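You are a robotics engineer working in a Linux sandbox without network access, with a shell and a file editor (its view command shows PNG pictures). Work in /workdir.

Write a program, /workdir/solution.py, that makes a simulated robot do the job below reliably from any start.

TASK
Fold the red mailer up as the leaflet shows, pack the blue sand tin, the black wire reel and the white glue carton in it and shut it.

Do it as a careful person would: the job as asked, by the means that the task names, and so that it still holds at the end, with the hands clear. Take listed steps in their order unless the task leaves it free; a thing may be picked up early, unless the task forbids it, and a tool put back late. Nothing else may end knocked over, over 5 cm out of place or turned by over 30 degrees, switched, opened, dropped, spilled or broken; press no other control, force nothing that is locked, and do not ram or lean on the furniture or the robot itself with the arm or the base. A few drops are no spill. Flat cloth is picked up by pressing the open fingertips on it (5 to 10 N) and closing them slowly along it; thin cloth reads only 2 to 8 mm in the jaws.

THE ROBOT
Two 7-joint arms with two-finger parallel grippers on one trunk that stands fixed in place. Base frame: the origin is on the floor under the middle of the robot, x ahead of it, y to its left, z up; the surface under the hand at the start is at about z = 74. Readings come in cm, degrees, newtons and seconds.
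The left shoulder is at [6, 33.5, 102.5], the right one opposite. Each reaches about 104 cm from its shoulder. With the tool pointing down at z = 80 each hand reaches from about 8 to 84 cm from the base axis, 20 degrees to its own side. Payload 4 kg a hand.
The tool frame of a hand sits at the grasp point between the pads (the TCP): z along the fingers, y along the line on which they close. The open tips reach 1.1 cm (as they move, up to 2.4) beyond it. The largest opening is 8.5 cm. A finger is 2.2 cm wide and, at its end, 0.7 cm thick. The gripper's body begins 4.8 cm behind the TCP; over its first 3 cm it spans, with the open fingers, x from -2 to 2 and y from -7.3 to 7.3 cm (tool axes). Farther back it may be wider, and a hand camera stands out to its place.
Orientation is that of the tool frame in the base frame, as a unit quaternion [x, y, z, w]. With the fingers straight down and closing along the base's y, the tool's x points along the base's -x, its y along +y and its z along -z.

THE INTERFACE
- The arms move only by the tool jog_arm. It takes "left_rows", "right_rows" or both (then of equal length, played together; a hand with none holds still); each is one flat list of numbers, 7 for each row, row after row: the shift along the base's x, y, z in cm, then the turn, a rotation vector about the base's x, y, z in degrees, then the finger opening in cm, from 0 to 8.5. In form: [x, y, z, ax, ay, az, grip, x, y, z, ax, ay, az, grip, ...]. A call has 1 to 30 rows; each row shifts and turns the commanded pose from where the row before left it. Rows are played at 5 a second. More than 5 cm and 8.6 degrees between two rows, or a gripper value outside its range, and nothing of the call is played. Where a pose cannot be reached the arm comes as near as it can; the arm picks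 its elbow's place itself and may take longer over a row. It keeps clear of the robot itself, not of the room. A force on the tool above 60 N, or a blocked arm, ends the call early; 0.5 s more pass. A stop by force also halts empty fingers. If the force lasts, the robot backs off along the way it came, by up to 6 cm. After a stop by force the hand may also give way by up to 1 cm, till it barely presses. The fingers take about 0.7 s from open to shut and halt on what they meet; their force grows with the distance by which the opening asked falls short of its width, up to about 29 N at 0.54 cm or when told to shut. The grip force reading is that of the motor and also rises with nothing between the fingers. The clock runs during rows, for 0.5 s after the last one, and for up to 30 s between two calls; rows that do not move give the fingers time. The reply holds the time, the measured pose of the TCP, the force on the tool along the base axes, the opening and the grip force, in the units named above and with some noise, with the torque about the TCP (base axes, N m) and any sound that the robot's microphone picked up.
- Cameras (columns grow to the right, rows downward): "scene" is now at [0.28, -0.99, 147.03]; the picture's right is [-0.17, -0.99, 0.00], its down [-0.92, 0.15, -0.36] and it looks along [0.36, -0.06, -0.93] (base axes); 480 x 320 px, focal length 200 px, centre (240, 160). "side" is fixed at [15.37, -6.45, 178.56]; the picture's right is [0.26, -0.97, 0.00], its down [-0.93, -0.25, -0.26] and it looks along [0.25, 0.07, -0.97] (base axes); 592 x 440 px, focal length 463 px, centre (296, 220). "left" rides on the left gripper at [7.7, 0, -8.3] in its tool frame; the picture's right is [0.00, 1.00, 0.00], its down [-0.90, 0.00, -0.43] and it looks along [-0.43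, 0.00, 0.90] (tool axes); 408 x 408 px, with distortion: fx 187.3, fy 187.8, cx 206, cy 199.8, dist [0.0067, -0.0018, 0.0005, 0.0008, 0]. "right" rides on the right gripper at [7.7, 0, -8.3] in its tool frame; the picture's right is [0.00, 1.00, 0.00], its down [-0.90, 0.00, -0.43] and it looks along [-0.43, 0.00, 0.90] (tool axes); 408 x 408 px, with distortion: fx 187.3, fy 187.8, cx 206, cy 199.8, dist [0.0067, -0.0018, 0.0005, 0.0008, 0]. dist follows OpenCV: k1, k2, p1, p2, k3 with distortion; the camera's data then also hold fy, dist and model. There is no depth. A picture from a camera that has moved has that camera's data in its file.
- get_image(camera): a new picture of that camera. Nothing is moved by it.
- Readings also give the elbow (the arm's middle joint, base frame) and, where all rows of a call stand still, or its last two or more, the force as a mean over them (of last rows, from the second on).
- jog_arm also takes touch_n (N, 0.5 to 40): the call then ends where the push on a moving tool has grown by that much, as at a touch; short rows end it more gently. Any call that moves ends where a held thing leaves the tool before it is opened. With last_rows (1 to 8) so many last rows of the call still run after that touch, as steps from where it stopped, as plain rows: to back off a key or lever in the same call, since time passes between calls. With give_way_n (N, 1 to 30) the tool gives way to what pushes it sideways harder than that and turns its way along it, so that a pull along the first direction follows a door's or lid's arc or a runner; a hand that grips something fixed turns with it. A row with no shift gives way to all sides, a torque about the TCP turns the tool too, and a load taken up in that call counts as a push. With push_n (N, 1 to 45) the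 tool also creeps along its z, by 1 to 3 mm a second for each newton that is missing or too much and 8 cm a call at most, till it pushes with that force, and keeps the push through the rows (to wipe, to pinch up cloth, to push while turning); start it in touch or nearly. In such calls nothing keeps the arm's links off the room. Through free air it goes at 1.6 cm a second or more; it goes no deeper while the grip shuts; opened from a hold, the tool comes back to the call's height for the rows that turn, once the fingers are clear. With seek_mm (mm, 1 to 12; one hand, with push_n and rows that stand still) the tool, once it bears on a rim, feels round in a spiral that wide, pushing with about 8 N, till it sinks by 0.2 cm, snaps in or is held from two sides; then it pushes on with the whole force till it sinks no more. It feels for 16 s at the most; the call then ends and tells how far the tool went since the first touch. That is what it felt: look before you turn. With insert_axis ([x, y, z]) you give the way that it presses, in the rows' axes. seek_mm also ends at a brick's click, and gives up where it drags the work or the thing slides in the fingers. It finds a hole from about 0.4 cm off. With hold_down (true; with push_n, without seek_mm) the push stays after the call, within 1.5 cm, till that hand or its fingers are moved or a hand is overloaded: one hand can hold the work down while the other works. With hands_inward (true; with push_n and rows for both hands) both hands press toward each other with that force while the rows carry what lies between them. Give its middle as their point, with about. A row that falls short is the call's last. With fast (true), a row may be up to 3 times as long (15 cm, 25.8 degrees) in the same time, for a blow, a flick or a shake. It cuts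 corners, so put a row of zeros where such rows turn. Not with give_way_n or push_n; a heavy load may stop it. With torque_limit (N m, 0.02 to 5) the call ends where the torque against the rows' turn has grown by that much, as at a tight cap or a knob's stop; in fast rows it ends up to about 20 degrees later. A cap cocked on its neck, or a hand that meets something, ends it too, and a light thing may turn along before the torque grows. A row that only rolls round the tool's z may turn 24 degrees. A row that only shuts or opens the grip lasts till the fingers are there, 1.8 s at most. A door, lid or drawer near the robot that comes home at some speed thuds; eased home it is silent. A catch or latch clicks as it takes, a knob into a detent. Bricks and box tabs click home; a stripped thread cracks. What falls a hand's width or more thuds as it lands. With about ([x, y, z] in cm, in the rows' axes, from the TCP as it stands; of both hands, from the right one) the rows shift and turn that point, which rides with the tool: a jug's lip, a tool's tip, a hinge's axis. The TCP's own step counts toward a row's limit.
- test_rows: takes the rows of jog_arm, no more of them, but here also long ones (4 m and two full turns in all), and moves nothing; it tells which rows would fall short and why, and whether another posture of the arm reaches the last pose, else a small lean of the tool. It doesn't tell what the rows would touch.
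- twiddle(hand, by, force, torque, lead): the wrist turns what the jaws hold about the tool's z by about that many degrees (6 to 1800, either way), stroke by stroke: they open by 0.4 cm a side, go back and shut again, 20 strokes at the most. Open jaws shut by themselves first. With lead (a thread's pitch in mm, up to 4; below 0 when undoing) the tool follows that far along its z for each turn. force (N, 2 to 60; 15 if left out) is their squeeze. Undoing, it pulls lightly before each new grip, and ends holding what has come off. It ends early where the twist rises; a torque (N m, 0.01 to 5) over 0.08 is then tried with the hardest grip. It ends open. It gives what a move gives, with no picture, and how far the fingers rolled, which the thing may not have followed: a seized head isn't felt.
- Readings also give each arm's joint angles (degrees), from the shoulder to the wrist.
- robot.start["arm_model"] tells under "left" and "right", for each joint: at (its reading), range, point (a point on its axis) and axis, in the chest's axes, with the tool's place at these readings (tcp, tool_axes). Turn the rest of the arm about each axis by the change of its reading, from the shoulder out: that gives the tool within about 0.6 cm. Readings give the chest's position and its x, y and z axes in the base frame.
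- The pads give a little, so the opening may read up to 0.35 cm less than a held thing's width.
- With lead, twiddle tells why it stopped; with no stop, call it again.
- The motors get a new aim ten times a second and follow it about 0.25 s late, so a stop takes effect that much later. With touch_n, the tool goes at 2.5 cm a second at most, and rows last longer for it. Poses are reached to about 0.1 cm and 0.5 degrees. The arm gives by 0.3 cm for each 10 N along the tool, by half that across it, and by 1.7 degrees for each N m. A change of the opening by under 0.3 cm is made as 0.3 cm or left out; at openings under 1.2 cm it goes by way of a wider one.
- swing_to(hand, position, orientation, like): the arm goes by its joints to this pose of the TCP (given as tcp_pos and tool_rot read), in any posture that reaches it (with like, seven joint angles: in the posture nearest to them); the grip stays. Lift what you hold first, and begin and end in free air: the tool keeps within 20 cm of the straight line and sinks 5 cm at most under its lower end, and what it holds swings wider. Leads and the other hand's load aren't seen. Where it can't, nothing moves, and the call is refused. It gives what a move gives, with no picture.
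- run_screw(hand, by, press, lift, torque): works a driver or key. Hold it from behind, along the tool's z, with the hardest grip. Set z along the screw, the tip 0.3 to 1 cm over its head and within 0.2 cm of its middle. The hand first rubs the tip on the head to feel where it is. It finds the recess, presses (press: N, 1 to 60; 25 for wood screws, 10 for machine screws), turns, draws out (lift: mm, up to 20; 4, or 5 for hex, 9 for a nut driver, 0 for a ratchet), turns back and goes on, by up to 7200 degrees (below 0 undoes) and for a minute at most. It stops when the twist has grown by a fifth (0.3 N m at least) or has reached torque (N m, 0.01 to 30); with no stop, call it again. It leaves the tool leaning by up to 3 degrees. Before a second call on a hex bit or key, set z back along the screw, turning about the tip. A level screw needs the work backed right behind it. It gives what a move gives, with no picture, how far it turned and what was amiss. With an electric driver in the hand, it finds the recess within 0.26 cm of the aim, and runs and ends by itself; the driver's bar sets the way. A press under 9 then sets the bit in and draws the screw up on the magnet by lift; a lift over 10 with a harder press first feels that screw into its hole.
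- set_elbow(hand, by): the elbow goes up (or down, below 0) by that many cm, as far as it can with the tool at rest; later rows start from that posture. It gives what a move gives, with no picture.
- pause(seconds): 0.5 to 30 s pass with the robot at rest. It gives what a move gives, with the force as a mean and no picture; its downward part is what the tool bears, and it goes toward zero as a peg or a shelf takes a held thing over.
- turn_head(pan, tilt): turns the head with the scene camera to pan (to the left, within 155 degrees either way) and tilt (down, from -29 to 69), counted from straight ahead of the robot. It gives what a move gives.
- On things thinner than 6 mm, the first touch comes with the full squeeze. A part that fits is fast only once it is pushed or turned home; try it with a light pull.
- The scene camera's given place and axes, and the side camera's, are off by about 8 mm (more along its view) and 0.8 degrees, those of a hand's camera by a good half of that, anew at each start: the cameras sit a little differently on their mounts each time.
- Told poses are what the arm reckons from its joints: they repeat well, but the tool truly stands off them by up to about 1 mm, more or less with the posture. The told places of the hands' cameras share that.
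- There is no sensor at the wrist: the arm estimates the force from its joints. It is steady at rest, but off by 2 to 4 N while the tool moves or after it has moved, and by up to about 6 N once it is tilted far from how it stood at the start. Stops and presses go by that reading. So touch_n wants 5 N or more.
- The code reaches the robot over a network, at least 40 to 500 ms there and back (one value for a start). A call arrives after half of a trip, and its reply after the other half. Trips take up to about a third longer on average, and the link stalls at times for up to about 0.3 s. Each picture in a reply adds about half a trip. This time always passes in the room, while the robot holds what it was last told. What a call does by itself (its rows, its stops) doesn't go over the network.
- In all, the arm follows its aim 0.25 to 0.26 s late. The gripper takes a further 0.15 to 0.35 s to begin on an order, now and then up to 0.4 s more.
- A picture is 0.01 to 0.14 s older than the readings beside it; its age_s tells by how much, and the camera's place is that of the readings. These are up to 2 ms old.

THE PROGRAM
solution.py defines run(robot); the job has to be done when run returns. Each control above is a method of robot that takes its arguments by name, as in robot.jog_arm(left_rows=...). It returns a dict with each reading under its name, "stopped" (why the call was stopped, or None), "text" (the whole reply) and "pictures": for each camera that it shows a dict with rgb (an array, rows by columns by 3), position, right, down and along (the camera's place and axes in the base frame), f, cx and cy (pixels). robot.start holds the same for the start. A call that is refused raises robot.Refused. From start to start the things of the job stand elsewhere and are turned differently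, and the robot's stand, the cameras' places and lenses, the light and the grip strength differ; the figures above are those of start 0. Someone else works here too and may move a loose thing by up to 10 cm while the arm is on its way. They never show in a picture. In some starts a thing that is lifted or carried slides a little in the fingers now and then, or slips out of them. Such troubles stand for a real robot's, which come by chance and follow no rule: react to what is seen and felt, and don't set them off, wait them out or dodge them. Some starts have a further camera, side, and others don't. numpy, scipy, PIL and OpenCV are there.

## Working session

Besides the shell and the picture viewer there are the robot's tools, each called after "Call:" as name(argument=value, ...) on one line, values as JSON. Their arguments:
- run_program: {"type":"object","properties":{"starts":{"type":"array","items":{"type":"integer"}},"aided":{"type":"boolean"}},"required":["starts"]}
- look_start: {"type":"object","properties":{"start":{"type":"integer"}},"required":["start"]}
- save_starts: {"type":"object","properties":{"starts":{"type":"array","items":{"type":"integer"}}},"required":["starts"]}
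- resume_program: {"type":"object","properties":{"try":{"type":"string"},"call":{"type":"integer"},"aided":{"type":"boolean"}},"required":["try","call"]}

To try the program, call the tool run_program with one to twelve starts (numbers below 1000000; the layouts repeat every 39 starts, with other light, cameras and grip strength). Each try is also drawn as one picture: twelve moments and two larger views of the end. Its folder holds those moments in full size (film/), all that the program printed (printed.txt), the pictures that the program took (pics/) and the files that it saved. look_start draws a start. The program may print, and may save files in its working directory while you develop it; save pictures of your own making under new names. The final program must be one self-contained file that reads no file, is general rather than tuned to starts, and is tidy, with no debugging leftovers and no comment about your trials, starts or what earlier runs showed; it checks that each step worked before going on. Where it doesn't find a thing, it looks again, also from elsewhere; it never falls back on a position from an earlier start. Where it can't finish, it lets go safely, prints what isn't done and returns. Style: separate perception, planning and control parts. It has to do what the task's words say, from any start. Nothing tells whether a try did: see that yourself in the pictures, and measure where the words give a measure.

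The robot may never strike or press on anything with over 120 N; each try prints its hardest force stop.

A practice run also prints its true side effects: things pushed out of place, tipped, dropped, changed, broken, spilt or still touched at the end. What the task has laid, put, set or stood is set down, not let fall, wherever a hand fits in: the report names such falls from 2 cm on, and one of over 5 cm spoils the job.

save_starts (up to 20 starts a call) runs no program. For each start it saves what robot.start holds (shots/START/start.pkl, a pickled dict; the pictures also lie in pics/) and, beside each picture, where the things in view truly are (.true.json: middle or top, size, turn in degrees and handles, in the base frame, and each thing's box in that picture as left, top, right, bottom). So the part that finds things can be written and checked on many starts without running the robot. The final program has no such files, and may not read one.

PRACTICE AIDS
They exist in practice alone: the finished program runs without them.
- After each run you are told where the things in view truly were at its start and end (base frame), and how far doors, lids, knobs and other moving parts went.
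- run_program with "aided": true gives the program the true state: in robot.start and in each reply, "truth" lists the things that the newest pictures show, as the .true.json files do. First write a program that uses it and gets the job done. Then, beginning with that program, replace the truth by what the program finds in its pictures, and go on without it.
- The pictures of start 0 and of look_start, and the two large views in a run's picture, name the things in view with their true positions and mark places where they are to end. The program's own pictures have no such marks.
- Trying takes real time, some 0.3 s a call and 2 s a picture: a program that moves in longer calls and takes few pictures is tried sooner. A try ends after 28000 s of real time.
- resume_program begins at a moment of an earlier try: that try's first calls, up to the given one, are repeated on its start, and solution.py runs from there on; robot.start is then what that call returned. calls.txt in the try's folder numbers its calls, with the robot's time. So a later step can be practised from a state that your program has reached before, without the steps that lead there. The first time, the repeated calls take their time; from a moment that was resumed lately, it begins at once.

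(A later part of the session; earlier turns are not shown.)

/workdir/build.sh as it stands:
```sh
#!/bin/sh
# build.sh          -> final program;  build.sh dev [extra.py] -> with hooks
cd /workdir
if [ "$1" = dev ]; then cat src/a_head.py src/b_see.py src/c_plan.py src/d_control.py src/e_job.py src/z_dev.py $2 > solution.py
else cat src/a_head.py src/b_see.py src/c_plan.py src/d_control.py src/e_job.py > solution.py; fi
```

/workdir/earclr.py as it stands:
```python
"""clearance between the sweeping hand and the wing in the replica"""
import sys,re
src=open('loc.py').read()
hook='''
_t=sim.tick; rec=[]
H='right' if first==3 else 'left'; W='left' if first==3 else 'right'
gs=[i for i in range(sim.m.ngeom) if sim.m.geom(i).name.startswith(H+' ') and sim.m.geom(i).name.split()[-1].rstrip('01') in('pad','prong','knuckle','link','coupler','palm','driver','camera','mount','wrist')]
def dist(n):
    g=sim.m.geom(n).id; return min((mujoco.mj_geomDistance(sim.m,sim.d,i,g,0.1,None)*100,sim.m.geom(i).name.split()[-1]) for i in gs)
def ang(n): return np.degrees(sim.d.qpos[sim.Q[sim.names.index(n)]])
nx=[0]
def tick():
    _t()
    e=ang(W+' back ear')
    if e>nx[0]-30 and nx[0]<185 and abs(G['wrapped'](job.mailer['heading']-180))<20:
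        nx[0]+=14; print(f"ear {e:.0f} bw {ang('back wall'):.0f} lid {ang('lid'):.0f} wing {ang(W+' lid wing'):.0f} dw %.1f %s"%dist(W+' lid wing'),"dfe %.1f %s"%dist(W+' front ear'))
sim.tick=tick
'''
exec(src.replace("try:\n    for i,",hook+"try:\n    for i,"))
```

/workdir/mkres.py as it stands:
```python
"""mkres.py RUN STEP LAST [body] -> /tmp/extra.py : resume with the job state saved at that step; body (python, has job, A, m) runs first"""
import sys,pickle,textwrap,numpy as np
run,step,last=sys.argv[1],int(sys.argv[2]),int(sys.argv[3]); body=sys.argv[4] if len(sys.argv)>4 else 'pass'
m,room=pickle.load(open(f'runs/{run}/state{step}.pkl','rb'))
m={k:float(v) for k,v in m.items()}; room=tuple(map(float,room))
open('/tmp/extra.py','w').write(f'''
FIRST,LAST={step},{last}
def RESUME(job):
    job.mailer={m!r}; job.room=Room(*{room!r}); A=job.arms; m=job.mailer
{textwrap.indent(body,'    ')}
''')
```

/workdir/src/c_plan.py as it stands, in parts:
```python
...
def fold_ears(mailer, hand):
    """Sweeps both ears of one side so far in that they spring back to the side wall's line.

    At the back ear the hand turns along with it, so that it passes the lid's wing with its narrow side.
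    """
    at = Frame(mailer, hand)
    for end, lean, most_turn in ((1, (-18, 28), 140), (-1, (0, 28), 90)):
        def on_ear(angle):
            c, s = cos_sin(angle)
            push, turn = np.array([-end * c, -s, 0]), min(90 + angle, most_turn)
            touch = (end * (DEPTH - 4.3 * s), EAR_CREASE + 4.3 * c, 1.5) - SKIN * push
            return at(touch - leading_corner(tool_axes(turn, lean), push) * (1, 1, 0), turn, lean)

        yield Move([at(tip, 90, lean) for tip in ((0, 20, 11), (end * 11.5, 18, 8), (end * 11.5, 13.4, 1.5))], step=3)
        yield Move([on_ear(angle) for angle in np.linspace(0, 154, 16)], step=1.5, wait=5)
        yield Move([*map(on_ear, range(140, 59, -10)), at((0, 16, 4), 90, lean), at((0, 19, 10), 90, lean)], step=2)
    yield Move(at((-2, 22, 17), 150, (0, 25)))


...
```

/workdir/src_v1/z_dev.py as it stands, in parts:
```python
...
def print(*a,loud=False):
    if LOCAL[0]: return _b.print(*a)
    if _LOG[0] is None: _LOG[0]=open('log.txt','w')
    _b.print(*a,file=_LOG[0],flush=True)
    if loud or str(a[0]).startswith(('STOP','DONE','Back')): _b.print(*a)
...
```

Call:
resume_program(try="035_start140", call=188, aided=true)

```text
start 140: the program ran to its end; ended at 459 s after 11 calls; force stops 0; side effects: none; picture: runs/036_start140/film.png
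truly, at the start (base frame, cm): red mailer middle [44.8, 16.0, 74.1], turned -79.0 degrees; blue sand tin middle [39.5, -25.2, 76.5], turned -49.0 degrees; red mailer inside top [45.2, 16.1, 74.3], turned -79.0 degrees; black wire reel middle [45.2, -20.2, 76.3], turned -49.0 degrees; white glue carton middle [50.5, -15.5, 76.3], turned -49.0 degrees; refill goods board middle [44.9, -20.4, 74.5], turned -49.0 degrees; red mailer right inner wall middle [48.4, -2.3, 74.1], turned to 0.0 degrees (shut 90.0, open 0.0); red mailer right wall top middle [47.8, 0.8, 74.1], turned to 0.0 degrees (shut 90.0, open 0.0); red mailer front wall middle [36.5, 14.4, 74.1], turned to 0.0 degrees (shut 90.0, open 0.0); red mailer right outer wall middle [47.2, 4.0, 74.1], turned to -0.0 degrees (shut 90.0, open 0.0); red mailer back wall middle [53.2, 17.7, 74.1], turned to -0.0 degrees (shut 90.0, open 0.0); red mailer right front ear middle [38.8, 3.1, 74.1], turned to -0.0 degrees (shut 90.0, open 0.0); red mailer right back ear middle [55.3, 6.4, 74.1], turned to 0.0 degrees (shut 90.0, open 0.0); red mailer left outer wall middle [42.4, 28.0, 74.1], turned to -0.0 degrees (shut 90.0, open 0.0); red mailer left front ear middle [34.3, 25.6, 74.1], turned to -0.0 degrees (shut 90.0, open 0.0); red mailer left back ear middle [50.9, 28.9, 74.1], turned to 0.0 degrees (shut 90.0, open 0.0)
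truly, at the end (base frame, cm): red mailer middle [49.1, 14.0, 74.1], turned 90.0 degrees; blue sand tin middle [39.5, -25.2, 76.5], turned -49.0 degrees; red mailer inside top [48.7, 14.0, 74.3], turned 90.0 degrees; black wire reel middle [45.2, -20.2, 76.3], turned -49.0 degrees; white glue carton middle [50.5, -15.5, 76.3], turned -49.0 degrees; red mailer right lid wing middle [43.6, 24.3, 85.5], turned to 3.0 degrees (shut 90.0, open 0.0); red mailer left lid wing middle [43.7, 3.6, 85.5], turned to 0.8 degrees (shut 90.0, open 0.0); red mailer tuck flap middle [43.6, 13.9, 93.5], turned to 0.3 degrees (shut 90.0, open 0.0); red mailer right wall top middle [49.0, 23.0, 79.9], turned to 91.8 degrees (shut 90.0, open 0.0); red mailer left wall top middle [49.2, 5.0, 80.0], turned to 86.9 degrees (shut 90.0, open 0.0); red mailer lid middle [43.5, 13.9, 85.4], turned to -0.5 degrees (shut 90.0, open 0.0); red mailer right outer wall middle [49.0, 23.3, 77.1], turned to 89.5 degrees (shut 90.0, open 0.0); red mailer left outer wall middle [49.2, 4.6, 77.1], turned to 89.5 degrees (shut 90.0, open 0.0); red mailer right inner wall middle [49.0, 22.6, 77.1], turned to 87.5 degrees (shut 90.0, open 0.0); red mailer left inner wall middle [49.1, 5.3, 77.1], turned to 92.4 degrees (shut 90.0, open 0.0); red mailer right front ear middle [52.2, 23.0, 76.9], turned to 89.5 degrees (shut 90.0, open 0.0)
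truly, parts that move: red mailer right inner wall turns from 90 (shut) to 0 (open) degrees: 0 at the start, 0 to 107.1 on the way, 87.5 at the end; red mailer right wall top turns from 90 (shut) to 0 (open) degrees: 0 at the start, 0 to 98.3 on the way, 91.8 at the end; red mailer front wall turns from 90 (shut) to 0 (open) degrees: 0 at the start, 0 to 161.6 on the way, 90.2 at the end; red mailer right outer wall turns from 90 (shut) to 0 (open) degrees: -0 at the start, -0.2 to 90.5 on the way, 89.5 at the end; red mailer back wall turns from 90 (shut) to 0 (open) degrees: -0 at the start, -0 to 161 on the way, 90.8 at the end; red mailer right front ear turns from 90 (shut) to 0 (open) degrees: -0 at the start, -78.8 to 143.6 on the way, 89.5 at the end; red mailer right back ear turns from 90 (shut) to 0 (open) degrees: 0 at the start, -74.2 to 149.2 on the way, 89.5 at the end; red mailer left outer wall turns from 90 (shut) to 0 (open) degrees: -0 at the start, -0 to 90.5 on the way, 89.5 at the end
DONE clicks 2
DONE t=458
```

```bash
cd /workdir && cat runs/036_start140/log.txt | cut -c1-160; python mkres.py 035_start140 6 6 "
u={f'left {n}':90 for n in ('outer wall','wall top','inner wall')}; m.update(u); job.inspect(list(u))
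" && ./build.sh dev /tmp/extra.py
```

```text
    0 t=442 R(-0.6,9.0,1.6)F(2,-1,9)g0.94 box(0.0,0.0,-0.3) fw=90 bw=88 lfe=90 lbe=90 low=90 lwt=72 liw=108 rfe=90 rbe=86 row=90 rwt=92 riw=88
    1 t=444 R(-0.5,9.0,1.4)F(0,1,-1) lwt=78 liw=101
    2 t=445 R(-0.5,9.0,8.1)F(0,1,-1)
    3 t=446 R(0.0,8.5,7.1)F(0,0,1)
   t=449 heard: click, click
    4 t=449 R(0.0,8.4,6.0)F(3,2,15) lwt=87 liw=92
    5 t=451 R(-2.0,20.0,18.1)F(0,0,0) rbe=90
    0 t=452 L(-5.7,-2.4,3.4)F(-1,2,0)
    1 t=455 L(-9.0,-8.6,24.3)F(1,2,1) rlw=3
    0 t=458 L(-0.1,-17.2,28.6)F(-1,1,0) R(0.1,17.1,28.7)F(0,0,-2)
 see2 t=458 (49.1,14.1,180) q=0.97 err(-0.03,0.06,0.3) fw=90/90 bw=90/91 lfe=85/90 lbe=86/90 low=88/90 lwt=90/87 liw=90/92 rfe=85/90 rbe=86/90 row=88/90 rwt=90/
DONE clicks 2
DONE t=458
```

Call:
resume_program(try="035_start140", call=196, aided=true)

```text
start 140: the program ran to its end; ended at 510 s after 27 calls; force stops 0; side effects: none; picture: runs/037_start140/film.png
truly, at the start (base frame, cm): red mailer middle [44.8, 16.0, 74.1], turned -79.0 degrees; blue sand tin middle [39.5, -25.2, 76.5], turned -49.0 degrees; red mailer inside top [45.2, 16.1, 74.3], turned -79.0 degrees; black wire reel middle [45.2, -20.2, 76.3], turned -49.0 degrees; white glue carton middle [50.5, -15.5, 76.3], turned -49.0 degrees; refill goods board middle [44.9, -20.4, 74.5], turned -49.0 degrees; red mailer right inner wall middle [48.4, -2.3, 74.1], turned to 0.0 degrees (shut 90.0, open 0.0); red mailer right wall top middle [47.8, 0.8, 74.1], turned to 0.0 degrees (shut 90.0, open 0.0); red mailer front wall middle [36.5, 14.4, 74.1], turned to 0.0 degrees (shut 90.0, open 0.0); red mailer right outer wall middle [47.2, 4.0, 74.1], turned to -0.0 degrees (shut 90.0, open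 0.0); red mailer back wall middle [53.2, 17.7, 74.1], turned to -0.0 degrees (shut 90.0, open 0.0); red mailer right front ear middle [38.8, 3.1, 74.1], turned to -0.0 degrees (shut 90.0, open 0.0); red mailer right back ear middle [55.3, 6.4, 74.1], turned to 0.0 degrees (shut 90.0, open 0.0); red mailer left outer wall middle [42.4, 28.0, 74.1], turned to -0.0 degrees (shut 90.0, open 0.0); red mailer left front ear middle [34.3, 25.6, 74.1], turned to -0.0 degrees (shut 90.0, open 0.0); red mailer left back ear middle [50.9, 28.9, 74.1], turned to 0.0 degrees (shut 90.0, open 0.0)
truly, at the end (base frame, cm): red mailer middle [49.2, 14.5, 74.1], turned 90.0 degrees; blue sand tin middle [39.5, -25.2, 76.5], turned -49.0 degrees; red mailer inside top [48.8, 14.5, 74.3], turned 90.0 degrees; black wire reel middle [45.2, -20.2, 76.3], turned -49.0 degrees; white glue carton middle [50.5, -15.5, 76.3], turned -49.0 degrees; red mailer right lid wing middle [43.7, 24.9, 85.5], turned to 3.1 degrees (shut 90.0, open 0.0); red mailer left lid wing middle [43.6, 4.2, 85.5], turned to 0.8 degrees (shut 90.0, open 0.0); red mailer tuck flap middle [43.6, 14.6, 93.5], turned to 0.3 degrees (shut 90.0, open 0.0); red mailer right wall top middle [49.2, 23.6, 79.9], turned to 91.7 degrees (shut 90.0, open 0.0); red mailer left wall top middle [49.2, 5.5, 80.0], turned to 85.0 degrees (shut 90.0, open 0.0); red mailer lid middle [43.6, 14.6, 85.4], turned to -0.8 degrees (shut 90.0, open 0.0); red mailer right outer wall middle [49.2, 23.9, 77.1], turned to 89.5 degrees (shut 90.0, open 0.0); red mailer left outer wall middle [49.2, 5.2, 77.1], turned to 89.5 degrees (shut 90.0, open 0.0); red mailer right inner wall middle [49.2, 23.2, 77.1], turned to 87.6 degrees (shut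 90.0, open 0.0); red mailer left inner wall middle [49.2, 5.9, 77.2], turned to 94.3 degrees (shut 90.0, open 0.0); red mailer back wall middle [43.5, 14.6, 77.1], turned to 90.7 degrees (shut 90.0, open 0.0)
truly, parts that move: red mailer right inner wall turns from 90 (shut) to 0 (open) degrees: 0 at the start, 0 to 87.6 on the way, 87.6 at the end; red mailer right wall top turns from 90 (shut) to 0 (open) degrees: 0 at the start, 0 to 91.8 on the way, 91.7 at the end; red mailer front wall turns from 90 (shut) to 0 (open) degrees: 0 at the start, 0 to 90.6 on the way, 90.1 at the end; red mailer right outer wall turns from 90 (shut) to 0 (open) degrees: -0 at the start, -0 to 89.5 on the way, 89.5 at the end; red mailer back wall turns from 90 (shut) to 0 (open) degrees: -0 at the start, -0 to 91 on the way, 90.7 at the end; red mailer right front ear turns from 90 (shut) to 0 (open) degrees: -0 at the start, -0 to 89.5 on the way, 89.5 at the end; red mailer right back ear turns from 90 (shut) to 0 (open) degrees: 0 at the start, 0 to 0 on the way, 0 at the end; red mailer left outer wall turns from 90 (shut) to 0 (open) degrees: -0 at the start, -0 to 90.4 on the way, 89.5 at the end
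DONE t=509
```

```bash
cd /workdir && cat runs/037_start140/log.txt | cut -c1-140; grep -E ' 5(1[4-9]|2[0-4])\.' runs/035_start140/calls.txt; grep -E ' (18[5-9]|19[0-5]|21[3-9])\.' runs/035_start117/calls.txt
```

```text
    0 t=456 L(-0.1,-17.2,28.6)F(0,2,0) R(0.1,17.2,28.5)F(0,0,-1) box(-0.1,-0.4,-0.3) fw=89 bw=88 lfe=86 lbe=87 low=50 lwt=56 liw=46 rfe=90 r
 see2 t=456 (49.2,14.3,180) q=0.82 err(-0.03,0.05,-0.1) fw=89/89 bw=90/90 lfe=85/87 lbe=87/87 low=51/50 lwt=87/56 liw=90/46 rfe=85/90 rbe=86
[6] roll a side wall with the right hand t=456
    0 t=462 L(-5.7,-3.5,7.2)F(-2,1,1) box(0.0,0.0,0.1) bw=91
    1 t=464 L(-5.7,-2.3,3.5)F(0,2,0)
    2 t=466 L(-5.6,-1.9,2.3)F(-1,2,2)g0.29
 see1 t=466 (49.1,14.4,-180) q=0.63 err(-0.03,0.06,0.1) liw=90/46
    0 t=470 R(11.3,11.5,12.5)F(1,3,-3)
    1 t=472 R(5.7,11.5,12.5)F(4,3,-1) lid=6 llw=3
    2 t=474 R(8.3,19.0,12.5)F(2,-3,-3) lid=1
    3 t=477 R(-0.5,13.5,3.7)F(2,2,-1)
    4 t=480 R(-0.5,6.1,6.8)F(1,4,0) lfe=89 lbe=89 low=87
    5 t=483 R(-0.5,7.4,5.4)F(-1,0,0)
    6 t=485 R(-0.4,7.7,3.7)F(-2,-1,4) box(0.2,0.0,0.1) lwt=68 liw=55
    7 t=489 R(-0.5,8.2,1.3)F(2,0,4) lwt=85 liw=74
    8 t=491 R(-0.5,8.9,1.4)F(2,1,4)g0.94 box(0.1,-0.2,0.1) low=90 lwt=71 liw=109
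    9 t=493 R(-0.5,9.1,1.4)F(0,0,2)g0.94 box(0.1,0.0,0.1)
    10 t=494 R(-0.5,9.1,1.5)F(0,1,0) lwt=77 liw=102
    11 t=496 R(-0.5,9.1,8.2)F(1,-1,-2)
    12 t=497 R(0.1,8.6,7.1)F(0,0,1)
   t=500 heard: click, click
    13 t=500 R(0.0,8.5,6.0)F(5,2,16) lwt=85 liw=94
    14 t=501 R(-2.0,20.1,18.1)F(-2,1,-1)
    0 t=503 L(-5.6,-2.3,3.5)F(0,1,2) box(0.0,-0.2,0.1)
    1 t=505 L(-8.8,-8.6,24.2)F(0,2,-1)
    0 t=509 L(0.2,-17.1,28.6)F(-1,2,1) R(0.0,17.2,28.7)F(0,2,-3)
 see2 t=509 (49.1,14.6,180) q=0.94 err(-0.09,0.13,-0.1) low=88/90 lwt=90/85 liw=90/94
DONE t=509
223 514.2 s jog_arm
224 516.0 s jog_arm
225 519.1 s jog_arm
226 519.3 s get_image
227 519.6 s get_image
228 524.4 s jog_arm
86 185.4 s jog_arm
87 186.4 s jog_arm
88 189.6 s jog_arm
89 189.6 s get_image
90 189.8 s get_image
91 195.0 s jog_arm
97 214.1 s jog_arm
98 215.1 s jog_arm
99 215.1 s get_image
100 215.3 s get_image
101 219.6 s jog_arm
```

Call:
resume_program(try="035_start140", call=225, aided=true)

```text
start 140: the program ran to its end; ended at 572 s after 27 calls; force stops 0; side effects: none; picture: runs/038_start140/film.png
truly, at the start (base frame, cm): red mailer middle [44.8, 16.0, 74.1], turned -79.0 degrees; blue sand tin middle [39.5, -25.2, 76.5], turned -49.0 degrees; red mailer inside top [45.2, 16.1, 74.3], turned -79.0 degrees; black wire reel middle [45.2, -20.2, 76.3], turned -49.0 degrees; white glue carton middle [50.5, -15.5, 76.3], turned -49.0 degrees; refill goods board middle [44.9, -20.4, 74.5], turned -49.0 degrees; red mailer right inner wall middle [48.4, -2.3, 74.1], turned to 0.0 degrees (shut 90.0, open 0.0); red mailer right wall top middle [47.8, 0.8, 74.1], turned to 0.0 degrees (shut 90.0, open 0.0); red mailer front wall middle [36.5, 14.4, 74.1], turned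 to 0.0 degrees (shut 90.0, open 0.0); red mailer right outer wall middle [47.2, 4.0, 74.1], turned to -0.0 degrees (shut 90.0, open 0.0); red mailer back wall middle [53.2, 17.7, 74.1], turned to -0.0 degrees (shut 90.0, open 0.0); red mailer right front ear middle [38.8, 3.1, 74.1], turned to -0.0 degrees (shut 90.0, open 0.0); red mailer right back ear middle [55.3, 6.4, 74.1], turned to 0.0 degrees (shut 90.0, open 0.0); red mailer left outer wall middle [42.4, 28.0, 74.1], turned to -0.0 degrees (shut 90.0, open 0.0); red mailer left front ear middle [34.3, 25.6, 74.1], turned to -0.0 degrees (shut 90.0, open 0.0); red mailer left back ear middle [50.9, 28.9, 74.1], turned to 0.0 degrees (shut 90.0, open 0.0)
truly, at the end (base frame, cm): red mailer middle [49.3, 15.0, 74.1], turned 89.0 degrees; blue sand tin middle [39.5, -25.2, 76.5], turned -49.0 degrees; red mailer inside top [48.9, 15.0, 74.3], turned 89.0 degrees; black wire reel middle [45.2, -20.2, 76.3], turned -49.0 degrees; white glue carton middle [50.5, -15.5, 76.3], turned -49.0 degrees; red mailer right lid wing middle [44.0, 25.4, 85.5], turned to 3.1 degrees (shut 90.0, open 0.0); red mailer left lid wing middle [43.6, 4.8, 85.5], turned to 0.0 degrees (shut 90.0, open 0.0); red mailer tuck flap middle [43.8, 15.1, 93.5], turned to 0.3 degrees (shut 90.0, open 0.0); red mailer right wall top middle [49.4, 24.1, 79.9], turned to 91.6 degrees (shut 90.0, open 0.0); red mailer left wall top middle [49.2, 6.0, 80.0], turned to 85.2 degrees (shut 90.0, open 0.0); red mailer lid middle [43.7, 15.1, 85.4], turned to -0.5 degrees (shut 90.0, open 0.0); red mailer right outer wall middle [49.4, 24.4, 77.1], turned to 89.5 degrees (shut 90.0, open 0.0); red mailer right inner wall middle [49.4, 23.7, 77.1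], turned to 87.6 degrees (shut 90.0, open 0.0); red mailer left outer wall middle [49.2, 5.7, 77.1], turned to 89.5 degrees (shut 90.0, open 0.0); red mailer left inner wall middle [49.2, 6.4, 77.2], turned to 94.0 degrees (shut 90.0, open 0.0); red mailer back wall middle [43.7, 15.1, 77.1], turned to 90.8 degrees (shut 90.0, open 0.0)
truly, parts that move: red mailer right inner wall turns from 90 (shut) to 0 (open) degrees: 0 at the start, 0 to 87.6 on the way, 87.6 at the end; red mailer right wall top turns from 90 (shut) to 0 (open) degrees: 0 at the start, 0 to 91.8 on the way, 91.6 at the end; red mailer front wall turns from 90 (shut) to 0 (open) degrees: 0 at the start, 0 to 90.5 on the way, 89.8 at the end; red mailer right outer wall turns from 90 (shut) to 0 (open) degrees: -0 at the start, -0 to 89.5 on the way, 89.5 at the end; red mailer back wall turns from 90 (shut) to 0 (open) degrees: -0 at the start, -0 to 91.3 on the way, 90.8 at the end; red mailer right front ear turns from 90 (shut) to 0 (open) degrees: -0 at the start, -0 to -0 on the way, -0 at the end; red mailer right back ear turns from 90 (shut) to 0 (open) degrees: 0 at the start, 0 to 0 on the way, 0 at the end; red mailer left outer wall turns from 90 (shut) to 0 (open) degrees: -0 at the start, -0 to 90.4 on the way, 89.5 at the end
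DONE t=571
```

```bash
cd /workdir && cat runs/038_start140/log.txt | cut -c1-140 | tail -n +2; python mkres.py 035_start117 3 6 && ./build.sh dev /tmp/extra.py
```

```text
 see2 t=520 (49.2,14.6,180) q=0.89 err(0.04,-0.00,-0.1) fw=89/89 bw=90/90 lfe=85/85 lbe=87/88 low=21/21 lwt=15/56 liw=87/49 rfe=85/85 rbe=86
[6] roll a side wall with the right hand t=520
    0 t=525 L(-5.8,-3.5,7.2)F(0,2,0) box(0.0,0.0,0.1) low=21
    1 t=528 L(-5.7,-2.3,3.4)F(0,2,1) low=14
    2 t=529 L(-5.6,-2.0,2.2)F(0,1,1)g0.29
 see1 t=529 (49.2,14.7,180) q=0.71 err(0.01,0.10,0.0) low=20/14 liw=87/49
    0 t=533 R(11.2,11.6,12.6)F(0,1,-2)
    1 t=536 R(5.7,11.7,12.6)F(2,1,-2) bw=91 lid=4 llw=6
    2 t=538 R(8.3,19.2,12.6)F(1,-1,0) lid=1 llw=1
    3 t=541 R(-0.5,13.6,3.7)F(1,0,1)
    4 t=544 R(-0.5,6.2,6.8)F(1,2,-1) lfe=89 low=86
    5 t=547 R(-0.5,7.5,5.4)F(0,0,-1) low=88
    6 t=549 R(-0.5,7.8,3.7)F(0,0,3) low=84 lwt=68 liw=57
    7 t=552 R(-0.5,8.3,1.3)F(-1,-1,2) low=88 lwt=82 liw=79
    8 t=554 R(-0.5,8.9,1.4)F(1,2,5)g0.94 lwt=70 liw=110
    9 t=556 R(-0.5,9.1,1.3)F(1,-3,2)g0.94
    10 t=558 R(-0.4,9.2,1.4)F(0,1,0) lwt=77 liw=102
    11 t=559 R(-0.5,9.2,8.1)F(1,2,0)
    12 t=560 R(0.0,8.7,7.1)F(-2,1,2)
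   t=563 heard: click, click
    13 t=563 R(0.0,8.6,6.1)F(3,2,17) lwt=85 liw=95
    14 t=565 R(-2.0,20.2,18.1)F(-1,-1,-1)
    0 t=566 L(-5.7,-2.4,3.5)F(1,3,0) box(-0.1,-0.4,-0.9)
    1 t=568 L(-8.9,-8.6,24.3)F(-1,3,0)
    0 t=571 L(0.1,-17.2,28.6)F(-1,3,0) R(0.0,17.3,28.7)F(0,2,-2)
 see2 t=571 (49.2,15.1,179) q=0.90 err(-0.05,0.12,0.0) low=88/90 lwt=90/85 liw=90/94
DONE t=571
```

Call:
resume_program(try="035_start117", call=90, aided=true)

```text
start 117: the program ran to its end; ended at 501 s after 124 calls; force stops 0; side effects: none; picture: runs/039_start117/film.png
truly, at the start (base frame, cm): red mailer middle [34.1, 18.1, 74.1], turned -68.0 degrees; blue sand tin middle [34.9, -17.8, 76.5], turned 176.0 degrees; red mailer inside top [34.4, 18.2, 74.3], turned -68.0 degrees; black wire reel middle [34.3, -25.4, 76.3], turned 176.0 degrees; white glue carton middle [33.8, -32.4, 76.3], turned 176.0 degrees; red mailer right lid wing middle [53.7, 14.7, 74.1], turned to 0.0 degrees (shut 90.0, open 0.0); red mailer right back ear middle [46.1, 10.5, 74.1], turned to 0.0 degrees (shut 90.0, open 0.0); red mailer lid middle [49.8, 24.3, 74.1], turned to -0.0 degrees (shut 90.0, open 0.0); red mailer back wall middle [42.0, 21.2, 74.1], turned to -0.0 degrees (shut 90.0, open 0.0); mailer leaflet middle [75.7, 19.8, 87.3], turned -92.0 degrees; red mailer tuck flap middle [57.3, 27.2, 74.1], turned to -0.0 degrees (shut 90.0, open 0.0); refill goods board middle [34.4, -25.0, 74.5], turned 176.0 degrees; red mailer right outer wall middle [38.5, 6.7, 74.1], turned to -0.0 degrees (shut 90.0, open 0.0); red mailer right wall top middle [39.7, 3.6, 74.1], turned to 0.0 degrees (shut 90.0, open 0.0); red mailer right inner wall middle [40.9,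 0.7, 74.1], turned to 0.0 degrees (shut 90.0, open 0.0); red mailer left lid wing middle [46.1, 33.9, 74.1], turned to 0.0 degrees (shut 90.0, open 0.0)
truly, at the end (base frame, cm): red mailer middle [49.8, 11.4, 74.1], turned 90.0 degrees; blue sand tin middle [34.9, -17.8, 76.5], turned 176.0 degrees; red mailer inside top [49.4, 11.4, 74.3], turned 90.0 degrees; black wire reel middle [34.3, -25.4, 76.3], turned 176.0 degrees; white glue carton middle [33.8, -32.4, 76.3], turned 176.0 degrees; red mailer right lid wing middle [44.2, 21.7, 85.5], turned to 1.1 degrees (shut 90.0, open 0.0); red mailer left lid wing middle [44.3, 1.1, 85.5], turned to 0.6 degrees (shut 90.0, open 0.0); red mailer tuck flap middle [44.2, 11.4, 93.5], turned to 0.4 degrees (shut 90.0, open 0.0); red mailer right wall top middle [49.8, 20.4, 80.0], turned to 88.9 degrees (shut 90.0, open 0.0); red mailer left wall top middle [49.8, 2.4, 79.9], turned to 92.8 degrees (shut 90.0, open 0.0); red mailer lid middle [44.2, 11.4, 85.4], turned to -0.8 degrees (shut 90.0, open 0.0); red mailer left outer wall middle [49.8, 2.1, 77.1], turned to 89.5 degrees (shut 90.0, open 0.0); red mailer right outer wall middle [49.8, 20.8, 77.1], turned to 89.5 degrees (shut 90.0, open 0.0); red mailer right inner wall middle [49.8, 20.1, 77.1], turned to 90.4 degrees (shut 90.0, open 0.0); red mailer left inner wall middle [49.8, 2.8, 77.1], turned to 86.4 degrees (shut 90.0, open 0.0); red mailer left front ear middle [53.0, 2.4, 76.9], turned to 89.5 degrees (shut 90.0, open 0.0)
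truly, parts that move: red mailer right lid wing turns from 90 (shut) to 0 (open) degrees: 0 at the start, -5 to 4.4 on the way, 1.1 at the end; red mailer right back ear turns from 90 (shut) to 0 (open) degrees: 0 at the start, -68.1 to 151.2 on the way, 89.5 at the end; red mailer lid turns from 90 (shut) to 0 (open) degrees: -0 at the start, -9.6 to 6.9 on the way, -0.8 at the end; red mailer back wall turns from 90 (shut) to 0 (open) degrees: -0 at the start, -0.1 to 159.1 on the way, 90.8 at the end; red mailer tuck flap turns from 90 (shut) to 0 (open) degrees: -0 at the start, -0 to 0.5 on the way, 0.4 at the end; red mailer right outer wall turns from 90 (shut) to 0 (open) degrees: -0 at the start, -0.2 to 90.5 on the way, 89.5 at the end; red mailer right wall top turns from 90 (shut) to 0 (open) degrees: 0 at the start, 0 to 99.4 on the way, 88.9 at the end; red mailer right inner wall turns from 90 (shut) to 0 (open) degrees: 0 at the start, 0 to 109.5 on the way, 90.4 at the end
DONE t=501
```

```bash
cd /workdir && cat runs/039_start117/log.txt | cut -c1-140 | grep -E '=|\[' | grep -E ' [a-z]+=-?[0-9]+(/| |$).* [a-z]+=|\['
```

```text
[3] fold the ears in with the right hand t=190
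    0 t=195 R(-6.1,0.0,7.4)F(-1,-1,1) L(14.9,23.1,31.2)F(0,-3,1) box(0.0,-0.2,-0.4) fw=82 bw=96 lfe=-44 lbe=-36 rfe=-44 rbe=-36
    2 t=198 R(-5.6,-0.1,2.3)F(-2,2,2)g0.28 fw=90
    3 t=209 R(20.0,-0.8,2.3)F(-1,0,1)g0.28 box(14.4,-0.7,178.6) bw=92
    4 t=210 R(20.0,-0.8,3.4)F(0,2,0) fw=84
 see2 t=215 (49.1,12.0,180) q=0.92 err(0.22,0.17,-0.1) fw=88/84 bw=92/91 lfe=-45/-44 lbe=-37/-36 rfe=-45/-44 rbe=-38/-36
    2 t=223 L(-5.7,-2.1,2.3)F(0,2,0)g0.28 fw=90
 see1 t=223 (49.1,12.0,181) q=0.70 err(0.04,0.07,0.6) 
    1 t=239 R(2.5,5.4,1.5)F(-2,2,1) bw=87 lbe=151
    3 t=246 R(-11.5,13.5,1.5)F(1,0,2) lbe=88
    4 t=257 R(-2.9,6.4,1.6)F(5,4,3) box(-0.3,-0.1,1.1) lfe=143
    5 t=260 R(0.0,19.2,10.0)F(1,1,1) box(0.0,0.1,0.1) lfe=84
    0 t=264 L(-5.6,-2.4,3.5)F(1,3,1) fw=85
 see2 t=269 (49.2,12.1,180) q=0.92 err(0.19,0.16,0.1) bw=86/87 lfe=86/84 lbe=86/88
[4] fold the ears in with the left hand t=269
    2 t=277 R(-5.8,2.1,2.3)F(2,-1,4)g0.28 box(-0.1,0.2,-0.1) fw=90
 see1 t=277 (49.4,12.1,180) q=0.69 err(0.09,0.16,-0.3) 
    1 t=294 L(2.5,-5.4,1.5)F(-2,-2,2) rbe=151
    4 t=311 L(-3.0,-6.3,1.5)F(1,0,2) box(-0.3,0.2,-1.1) rbe=88
    0 t=318 R(-5.7,2.4,3.5)F(1,0,1) box(0.0,0.4,-0.1) fw=85
 see2 t=323 (49.4,11.8,180) q=0.91 err(0.20,0.07,0.0) bw=86/86 rfe=-44/-43 rbe=86/88
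    2 t=332 R(-5.7,2.0,2.3)F(0,0,2)g0.28 box(0.0,0.1,0.0) fw=90
 see1 t=332 (49.4,11.8,-180) q=0.70 err(0.04,0.12,-0.4) 
    1 t=348 L(2.4,-5.2,1.5)F(0,0,3) rbe=151
    4 t=366 L(-2.9,-6.2,1.5)F(4,-1,4) box(-0.3,0.3,-1.0) rfe=145 rbe=90
    5 t=370 L(0.0,-19.0,10.0)F(1,2,1) box(0.0,0.2,0.0) rfe=85
    0 t=373 R(-5.7,2.4,3.5)F(0,-1,0) fw=85
 see2 t=379 (49.6,11.7,180) q=0.92 err(0.20,0.09,0.0) bw=85/86 rfe=86/85 rbe=87/90
[5] roll a side wall with the left hand t=379
    2 t=388 R(-5.7,2.1,2.3)F(1,-1,1)g0.28 box(0.0,0.2,0.0) fw=90
 see1 t=388 (49.7,11.7,180) q=0.72 err(0.11,0.16,0.1) 
    1 t=394 L(5.8,-11.5,12.6)F(2,2,4) bw=92 lid=3 rlw=4
    2 t=395 L(8.4,-19.1,12.5)F(0,2,3) rlw=1
    4 t=399 L(-3.4,-23.1,1.9)F(0,1,1) R(-5.7,2.1,4.8)F(0,0,0)g0.28 box(0.0,0.0,0.0) fw=80 low=3
    5 t=400 L(-3.4,-20.9,1.9)F(0,0,0) row=3
    6 t=401 R(-5.7,2.1,2.4)F(1,-1,2)g0.28 box(0.0,0.2,0.0) fw=90 row=12 rwt=7 riw=6
    7 t=405 L(-1.4,-9.9,7.7)F(0,0,0) rfe=89 row=85 rwt=4 riw=3
    8 t=409 L(-1.5,-8.1,7.1)F(3,-3,9) box(0.0,0.4,0.0) row=90 rwt=36 riw=9
    9 t=411 L(-0.5,-6.7,8.2)F(1,-1,2) box(0.1,0.3,1.0) rwt=43
    11 t=415 L(-0.4,-7.5,5.5)F(1,-1,4) rwt=78
    12 t=418 L(-0.5,-7.6,3.8)F(0,2,5) rwt=99 riw=15
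    13 t=421 L(-0.5,-8.1,1.5)F(1,5,6) riw=59
    14 t=423 L(-0.6,-8.7,1.7)F(0,2,12)g0.91 rwt=71 riw=110
    16 t=426 L(-0.5,-9.1,1.5)F(0,2,0) rwt=79 riw=100
    18 t=429 L(0.0,-8.6,7.1)F(0,1,0) lid=-0
    19 t=431 L(0.1,-8.5,6.0)F(1,1,20) rwt=89 riw=91
    0 t=434 R(-5.7,2.5,3.6)F(1,0,0) box(-0.1,0.7,0.0) low=0
 see2 t=440 (49.8,11.1,180) q=0.82 err(0.11,0.12,0.4) row=88/90 rwt=90/89 riw=90/90
[6] roll a side wall with the right hand t=440
 see1 t=448 (49.8,11.1,181) q=0.66 err(0.12,0.11,0.5) 
    1 t=454 R(5.6,11.5,12.5)F(3,1,1) box(0.0,0.1,0.6) lid=5 llw=7
    2 t=456 R(8.3,19.0,12.4)F(1,-1,2) box(0.1,0.1,-0.4) lid=1 llw=1
    5 t=461 R(-3.6,20.9,1.8)F(0,5,1) low=3
    6 t=462 L(-5.6,-2.0,2.3)F(-1,1,1)g0.28 low=13 lwt=7 liw=6
    7 t=466 R(-1.5,9.9,7.6)F(1,2,2) lfe=89 low=88 lwt=4 liw=3
    8 t=470 R(-1.7,8.1,7.0)F(4,5,8) box(-0.1,-0.2,-0.4) lwt=45 liw=7
    9 t=472 R(-0.6,6.5,8.1)F(-1,2,3) box(0.1,0.0,-0.4) lwt=49
    11 t=476 R(-0.6,7.4,5.5)F(1,2,6) lwt=79 liw=10
    12 t=479 R(-0.6,7.6,3.9)F(0,0,3)g3.95 lwt=99 liw=16
    13 t=483 R(-0.5,8.1,1.6)F(1,0,8) liw=59
    14 t=484 R(-0.6,8.4,1.6)F(2,1,8)g2.27 lwt=91 liw=72
    15 t=487 R(-0.6,9.0,1.7)F(1,2,11)g0.91 lwt=71 liw=109
    16 t=488 R(-0.5,9.0,1.3)F(2,0,1) lwt=79 liw=100
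    19 t=493 R(-0.1,8.4,6.0)F(5,2,18) lwt=94 liw=87
 see2 t=501 (49.9,11.5,180) q=0.82 err(0.13,0.14,0.4) low=88/90 lwt=90/93 liw=90/86
```

```bash
cd /workdir && for f in runs/0{26,27,31,35}_start*/log.txt; do n=$(sed -n '/\[3\]/,/\[5\]/p' $f | grep -c see1); echo -n "$(dirname $f | sed 's/runs.//'):$n "; done; echo; for f in runs/0{26,27,31,35}_start*/log.txt; do sed -n '/\[3\]/,/\[5\]/p' $f | grep see2 | grep -o -E '[lr][fb]e=-[0-9/-]+' | tr '\n' ' '; done | cut -c1-400; echo; python - <<'E'
import glob,re,collections
# repeats per step over all dev runs
C=collections.defaultdict(list)
for f in sorted(glob.glob('/workdir/runs/0[23][0-9]_start*/log.txt')):
    r=f.split('/')[3]
    if r[:3] not in('026','027','031','035'): continue
    step=None; n=collections.Counter()
    for l in open(f):
        m=re.match(r'\[(\d+)\]',l)
        if m: step=int(m[1])
        if l.startswith(' see2'): n[step]+=1
    for s,k in n.items(): C[s].append(k)
for s in sorted(C): print(s,sorted(collections.Counter(C[s]).items()))
E
```

```text
026_start13:2 026_start22:2 026_start28:2 026_start34:2 026_start8:0 026_start9:2 027_start39:0 027_start41:2 027_start43:2 027_start47:2 027_start55:2 027_start65:0 027_start67:0 027_start68:2 027_start75:2 027_start76:2 031_start16:2 031_start17:3 031_start34:3 031_start37:2 031_start39:2 031_start65:2 031_start67:2 031_start8:2 035_start117:2 035_start127:2 035_start128:2 035_start129:2 035_start130:2 035_start131:0 035_start132:2 035_start135:2 035_start136:2 035_start137:2 035_start138:2 035_start140:2 
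rfe=-44/-45 rfe=-45/-45 

1 [(2, 24), (3, 7), (4, 1), (7, 2), (8, 1)]
2 [(3, 1), (4, 29), (5, 3)]
3 [(2, 31)]
4 [(1, 29), (2, 2)]
5 [(1, 31)]
6 [(1, 28), (2, 1), (4, 2)]
7 [(1, 11), (2, 17), (7, 1)]
8 [(1, 24), (2, 4)]
9 [(1, 26), (2, 2)]
10 [(1, 11), (2, 17)]
11 [(1, 28)]
12 [(1, 28)]
13 [(2, 28)]
```

```bash
cd /workdir && python - <<'E'
p='src/c_plan.py'; s=open(p).read()
s=s.replace("for end, lean, most_turn in ((1, (-18, 28), 140), (-1, (0, 28), 90)):","for end, lean, most_turn, y in ((1, (-18, 28), 140, 12.9), (-1, (0, 28), 90, 12.2)):")
s=s.replace("(end * 11.5, 18, 8), (end * 11.5, 13.4, 1.5))], step=3)","(end * 11.5, 18, 8), (end * 11.5, y, 1.5))], step=3)")
open(p,'w').write(s)
E
export OMP_NUM_THREADS=1; python earclr.py 38 3 3 nosave | cut -c1-120 | tail -n +4; for s in 1 2 3; do python loc.py 22 3 4 noise=0.35 seed=$s | grep -v touch | cut -c1-120; done; sed -n '/\[7\]/,/\[8\]/p' runs/035_start117/log.txt | head -3;  grep -l 'elbow ' runs/03[15]*/log.txt | while read f; do echo $f $(grep -c '   elbow ' $f); done
```

```text
ear -30 bw 96 lid -0 wing 0 dw 1.6 palm dfe 9.1 driver
ear -16 bw 105 lid -0 wing 0 dw 1.9 palm dfe 8.2 driver
ear -2 bw 108 lid -0 wing 0 dw 2.0 palm dfe 7.1 driver
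ear 12 bw 97 lid -0 wing 0 dw 2.2 palm dfe 6.4 driver
ear 26 bw 83 lid -0 wing 0 dw 3.9 palm dfe 5.8 driver
ear 40 bw 81 lid -0 wing 0 dw 4.8 palm dfe 0.0 coupler1
ear 54 bw 81 lid -0 wing 0 dw 0.0 driver dfe 4.2 driver
ear 68 bw 83 lid -0 wing 0 dw 5.2 palm dfe 0.0 link1
ear 82 bw 83 lid -0 wing 0 dw 5.2 palm dfe 0.0 coupler1
ear 96 bw 83 lid -0 wing 0 dw 0.0 driver dfe 2.3 coupler1
ear 110 bw 83 lid -0 wing 0 dw 4.5 link0 dfe 2.1 coupler1
ear 124 bw 83 lid -0 wing 0 dw 4.0 knuckle0 dfe 2.5 camera
ear 138 bw 83 lid -0 wing 0 dw 3.4 knuckle0 dfe 1.7 camera
   t=198 touch: right prong~left back ear
   t=217 touch: right prong~left front ear, right knuckle~left front ear
   t=220 touch: right knuckle~left front ear
 see2 t=232 (48.8,12.4,180) q=1.00 bw=84 lfe=84 lbe=85
real 6 sim 232 fmax 14
 see2 t=152 (34.0,18.4,4) q=1.00 fw=83 bw=99 lid=-4 lfe=-45 lbe=-50 rfe=-46 rbe=-50
[3] fold the ears in with the right hand t=152
   t=152 swing left [-65  21 -44  98 -15  85  26] off 0
 see2 t=176 (49.0,18.7,180) q=1.00 fw=88 bw=84
 see2 t=229 (49.3,19.1,180) q=1.00 bw=86 lfe=83 lbe=84
[4] fold the ears in with the left hand t=229
 see2 t=282 (49.0,18.7,180) q=1.00 bw=86 rfe=83 rbe=84
real 11 sim 282 fmax 7
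 see2 t=152 (34.0,18.4,4) q=1.00 fw=83 bw=99 lid=-4 lfe=-45 lbe=-50 rfe=-46 rbe=-50
[3] fold the ears in with the right hand t=152
   t=152 swing left [-65  21 -44  98 -15  85  26] off 0
 see2 t=176 (49.0,18.1,180) q=1.00 fw=87 bw=85
 see2 t=229 (48.7,18.4,181) q=1.00 bw=85 lfe=84 lbe=86 rbe=-44
[4] fold the ears in with the left hand t=229
 see2 t=282 (48.9,18.2,180) q=1.00 bw=86 rfe=84 rbe=85
real 11 sim 282 fmax 11
 see2 t=152 (34.0,18.4,4) q=1.00 fw=83 bw=99 lid=-4 lfe=-45 lbe=-50 rfe=-46 rbe=-50
[3] fold the ears in with the right hand t=152
   t=152 swing left [-65  21 -44  98 -15  85  26] off 0
 see2 t=176 (49.0,18.0,180) q=1.00 fw=88 bw=85
 see2 t=229 (49.0,18.4,180) q=1.00 bw=86 lfe=83 lbe=-10
 see2 t=282 (48.8,18.7,180) q=1.00 bw=89 lfe=85 lbe=86
[4] fold the ears in with the left hand t=282
 see2 t=335 (49.2,18.4,180) q=1.00 bw=86 rfe=84 rbe=86
real 15 sim 335 fmax 12
runs/035_start135/log.txt 1
```

```bash
cd /workdir && ./build.sh dev && python -c "import ast;ast.parse(open('/workdir/solution.py').read())"
```

```text
(no output)
```

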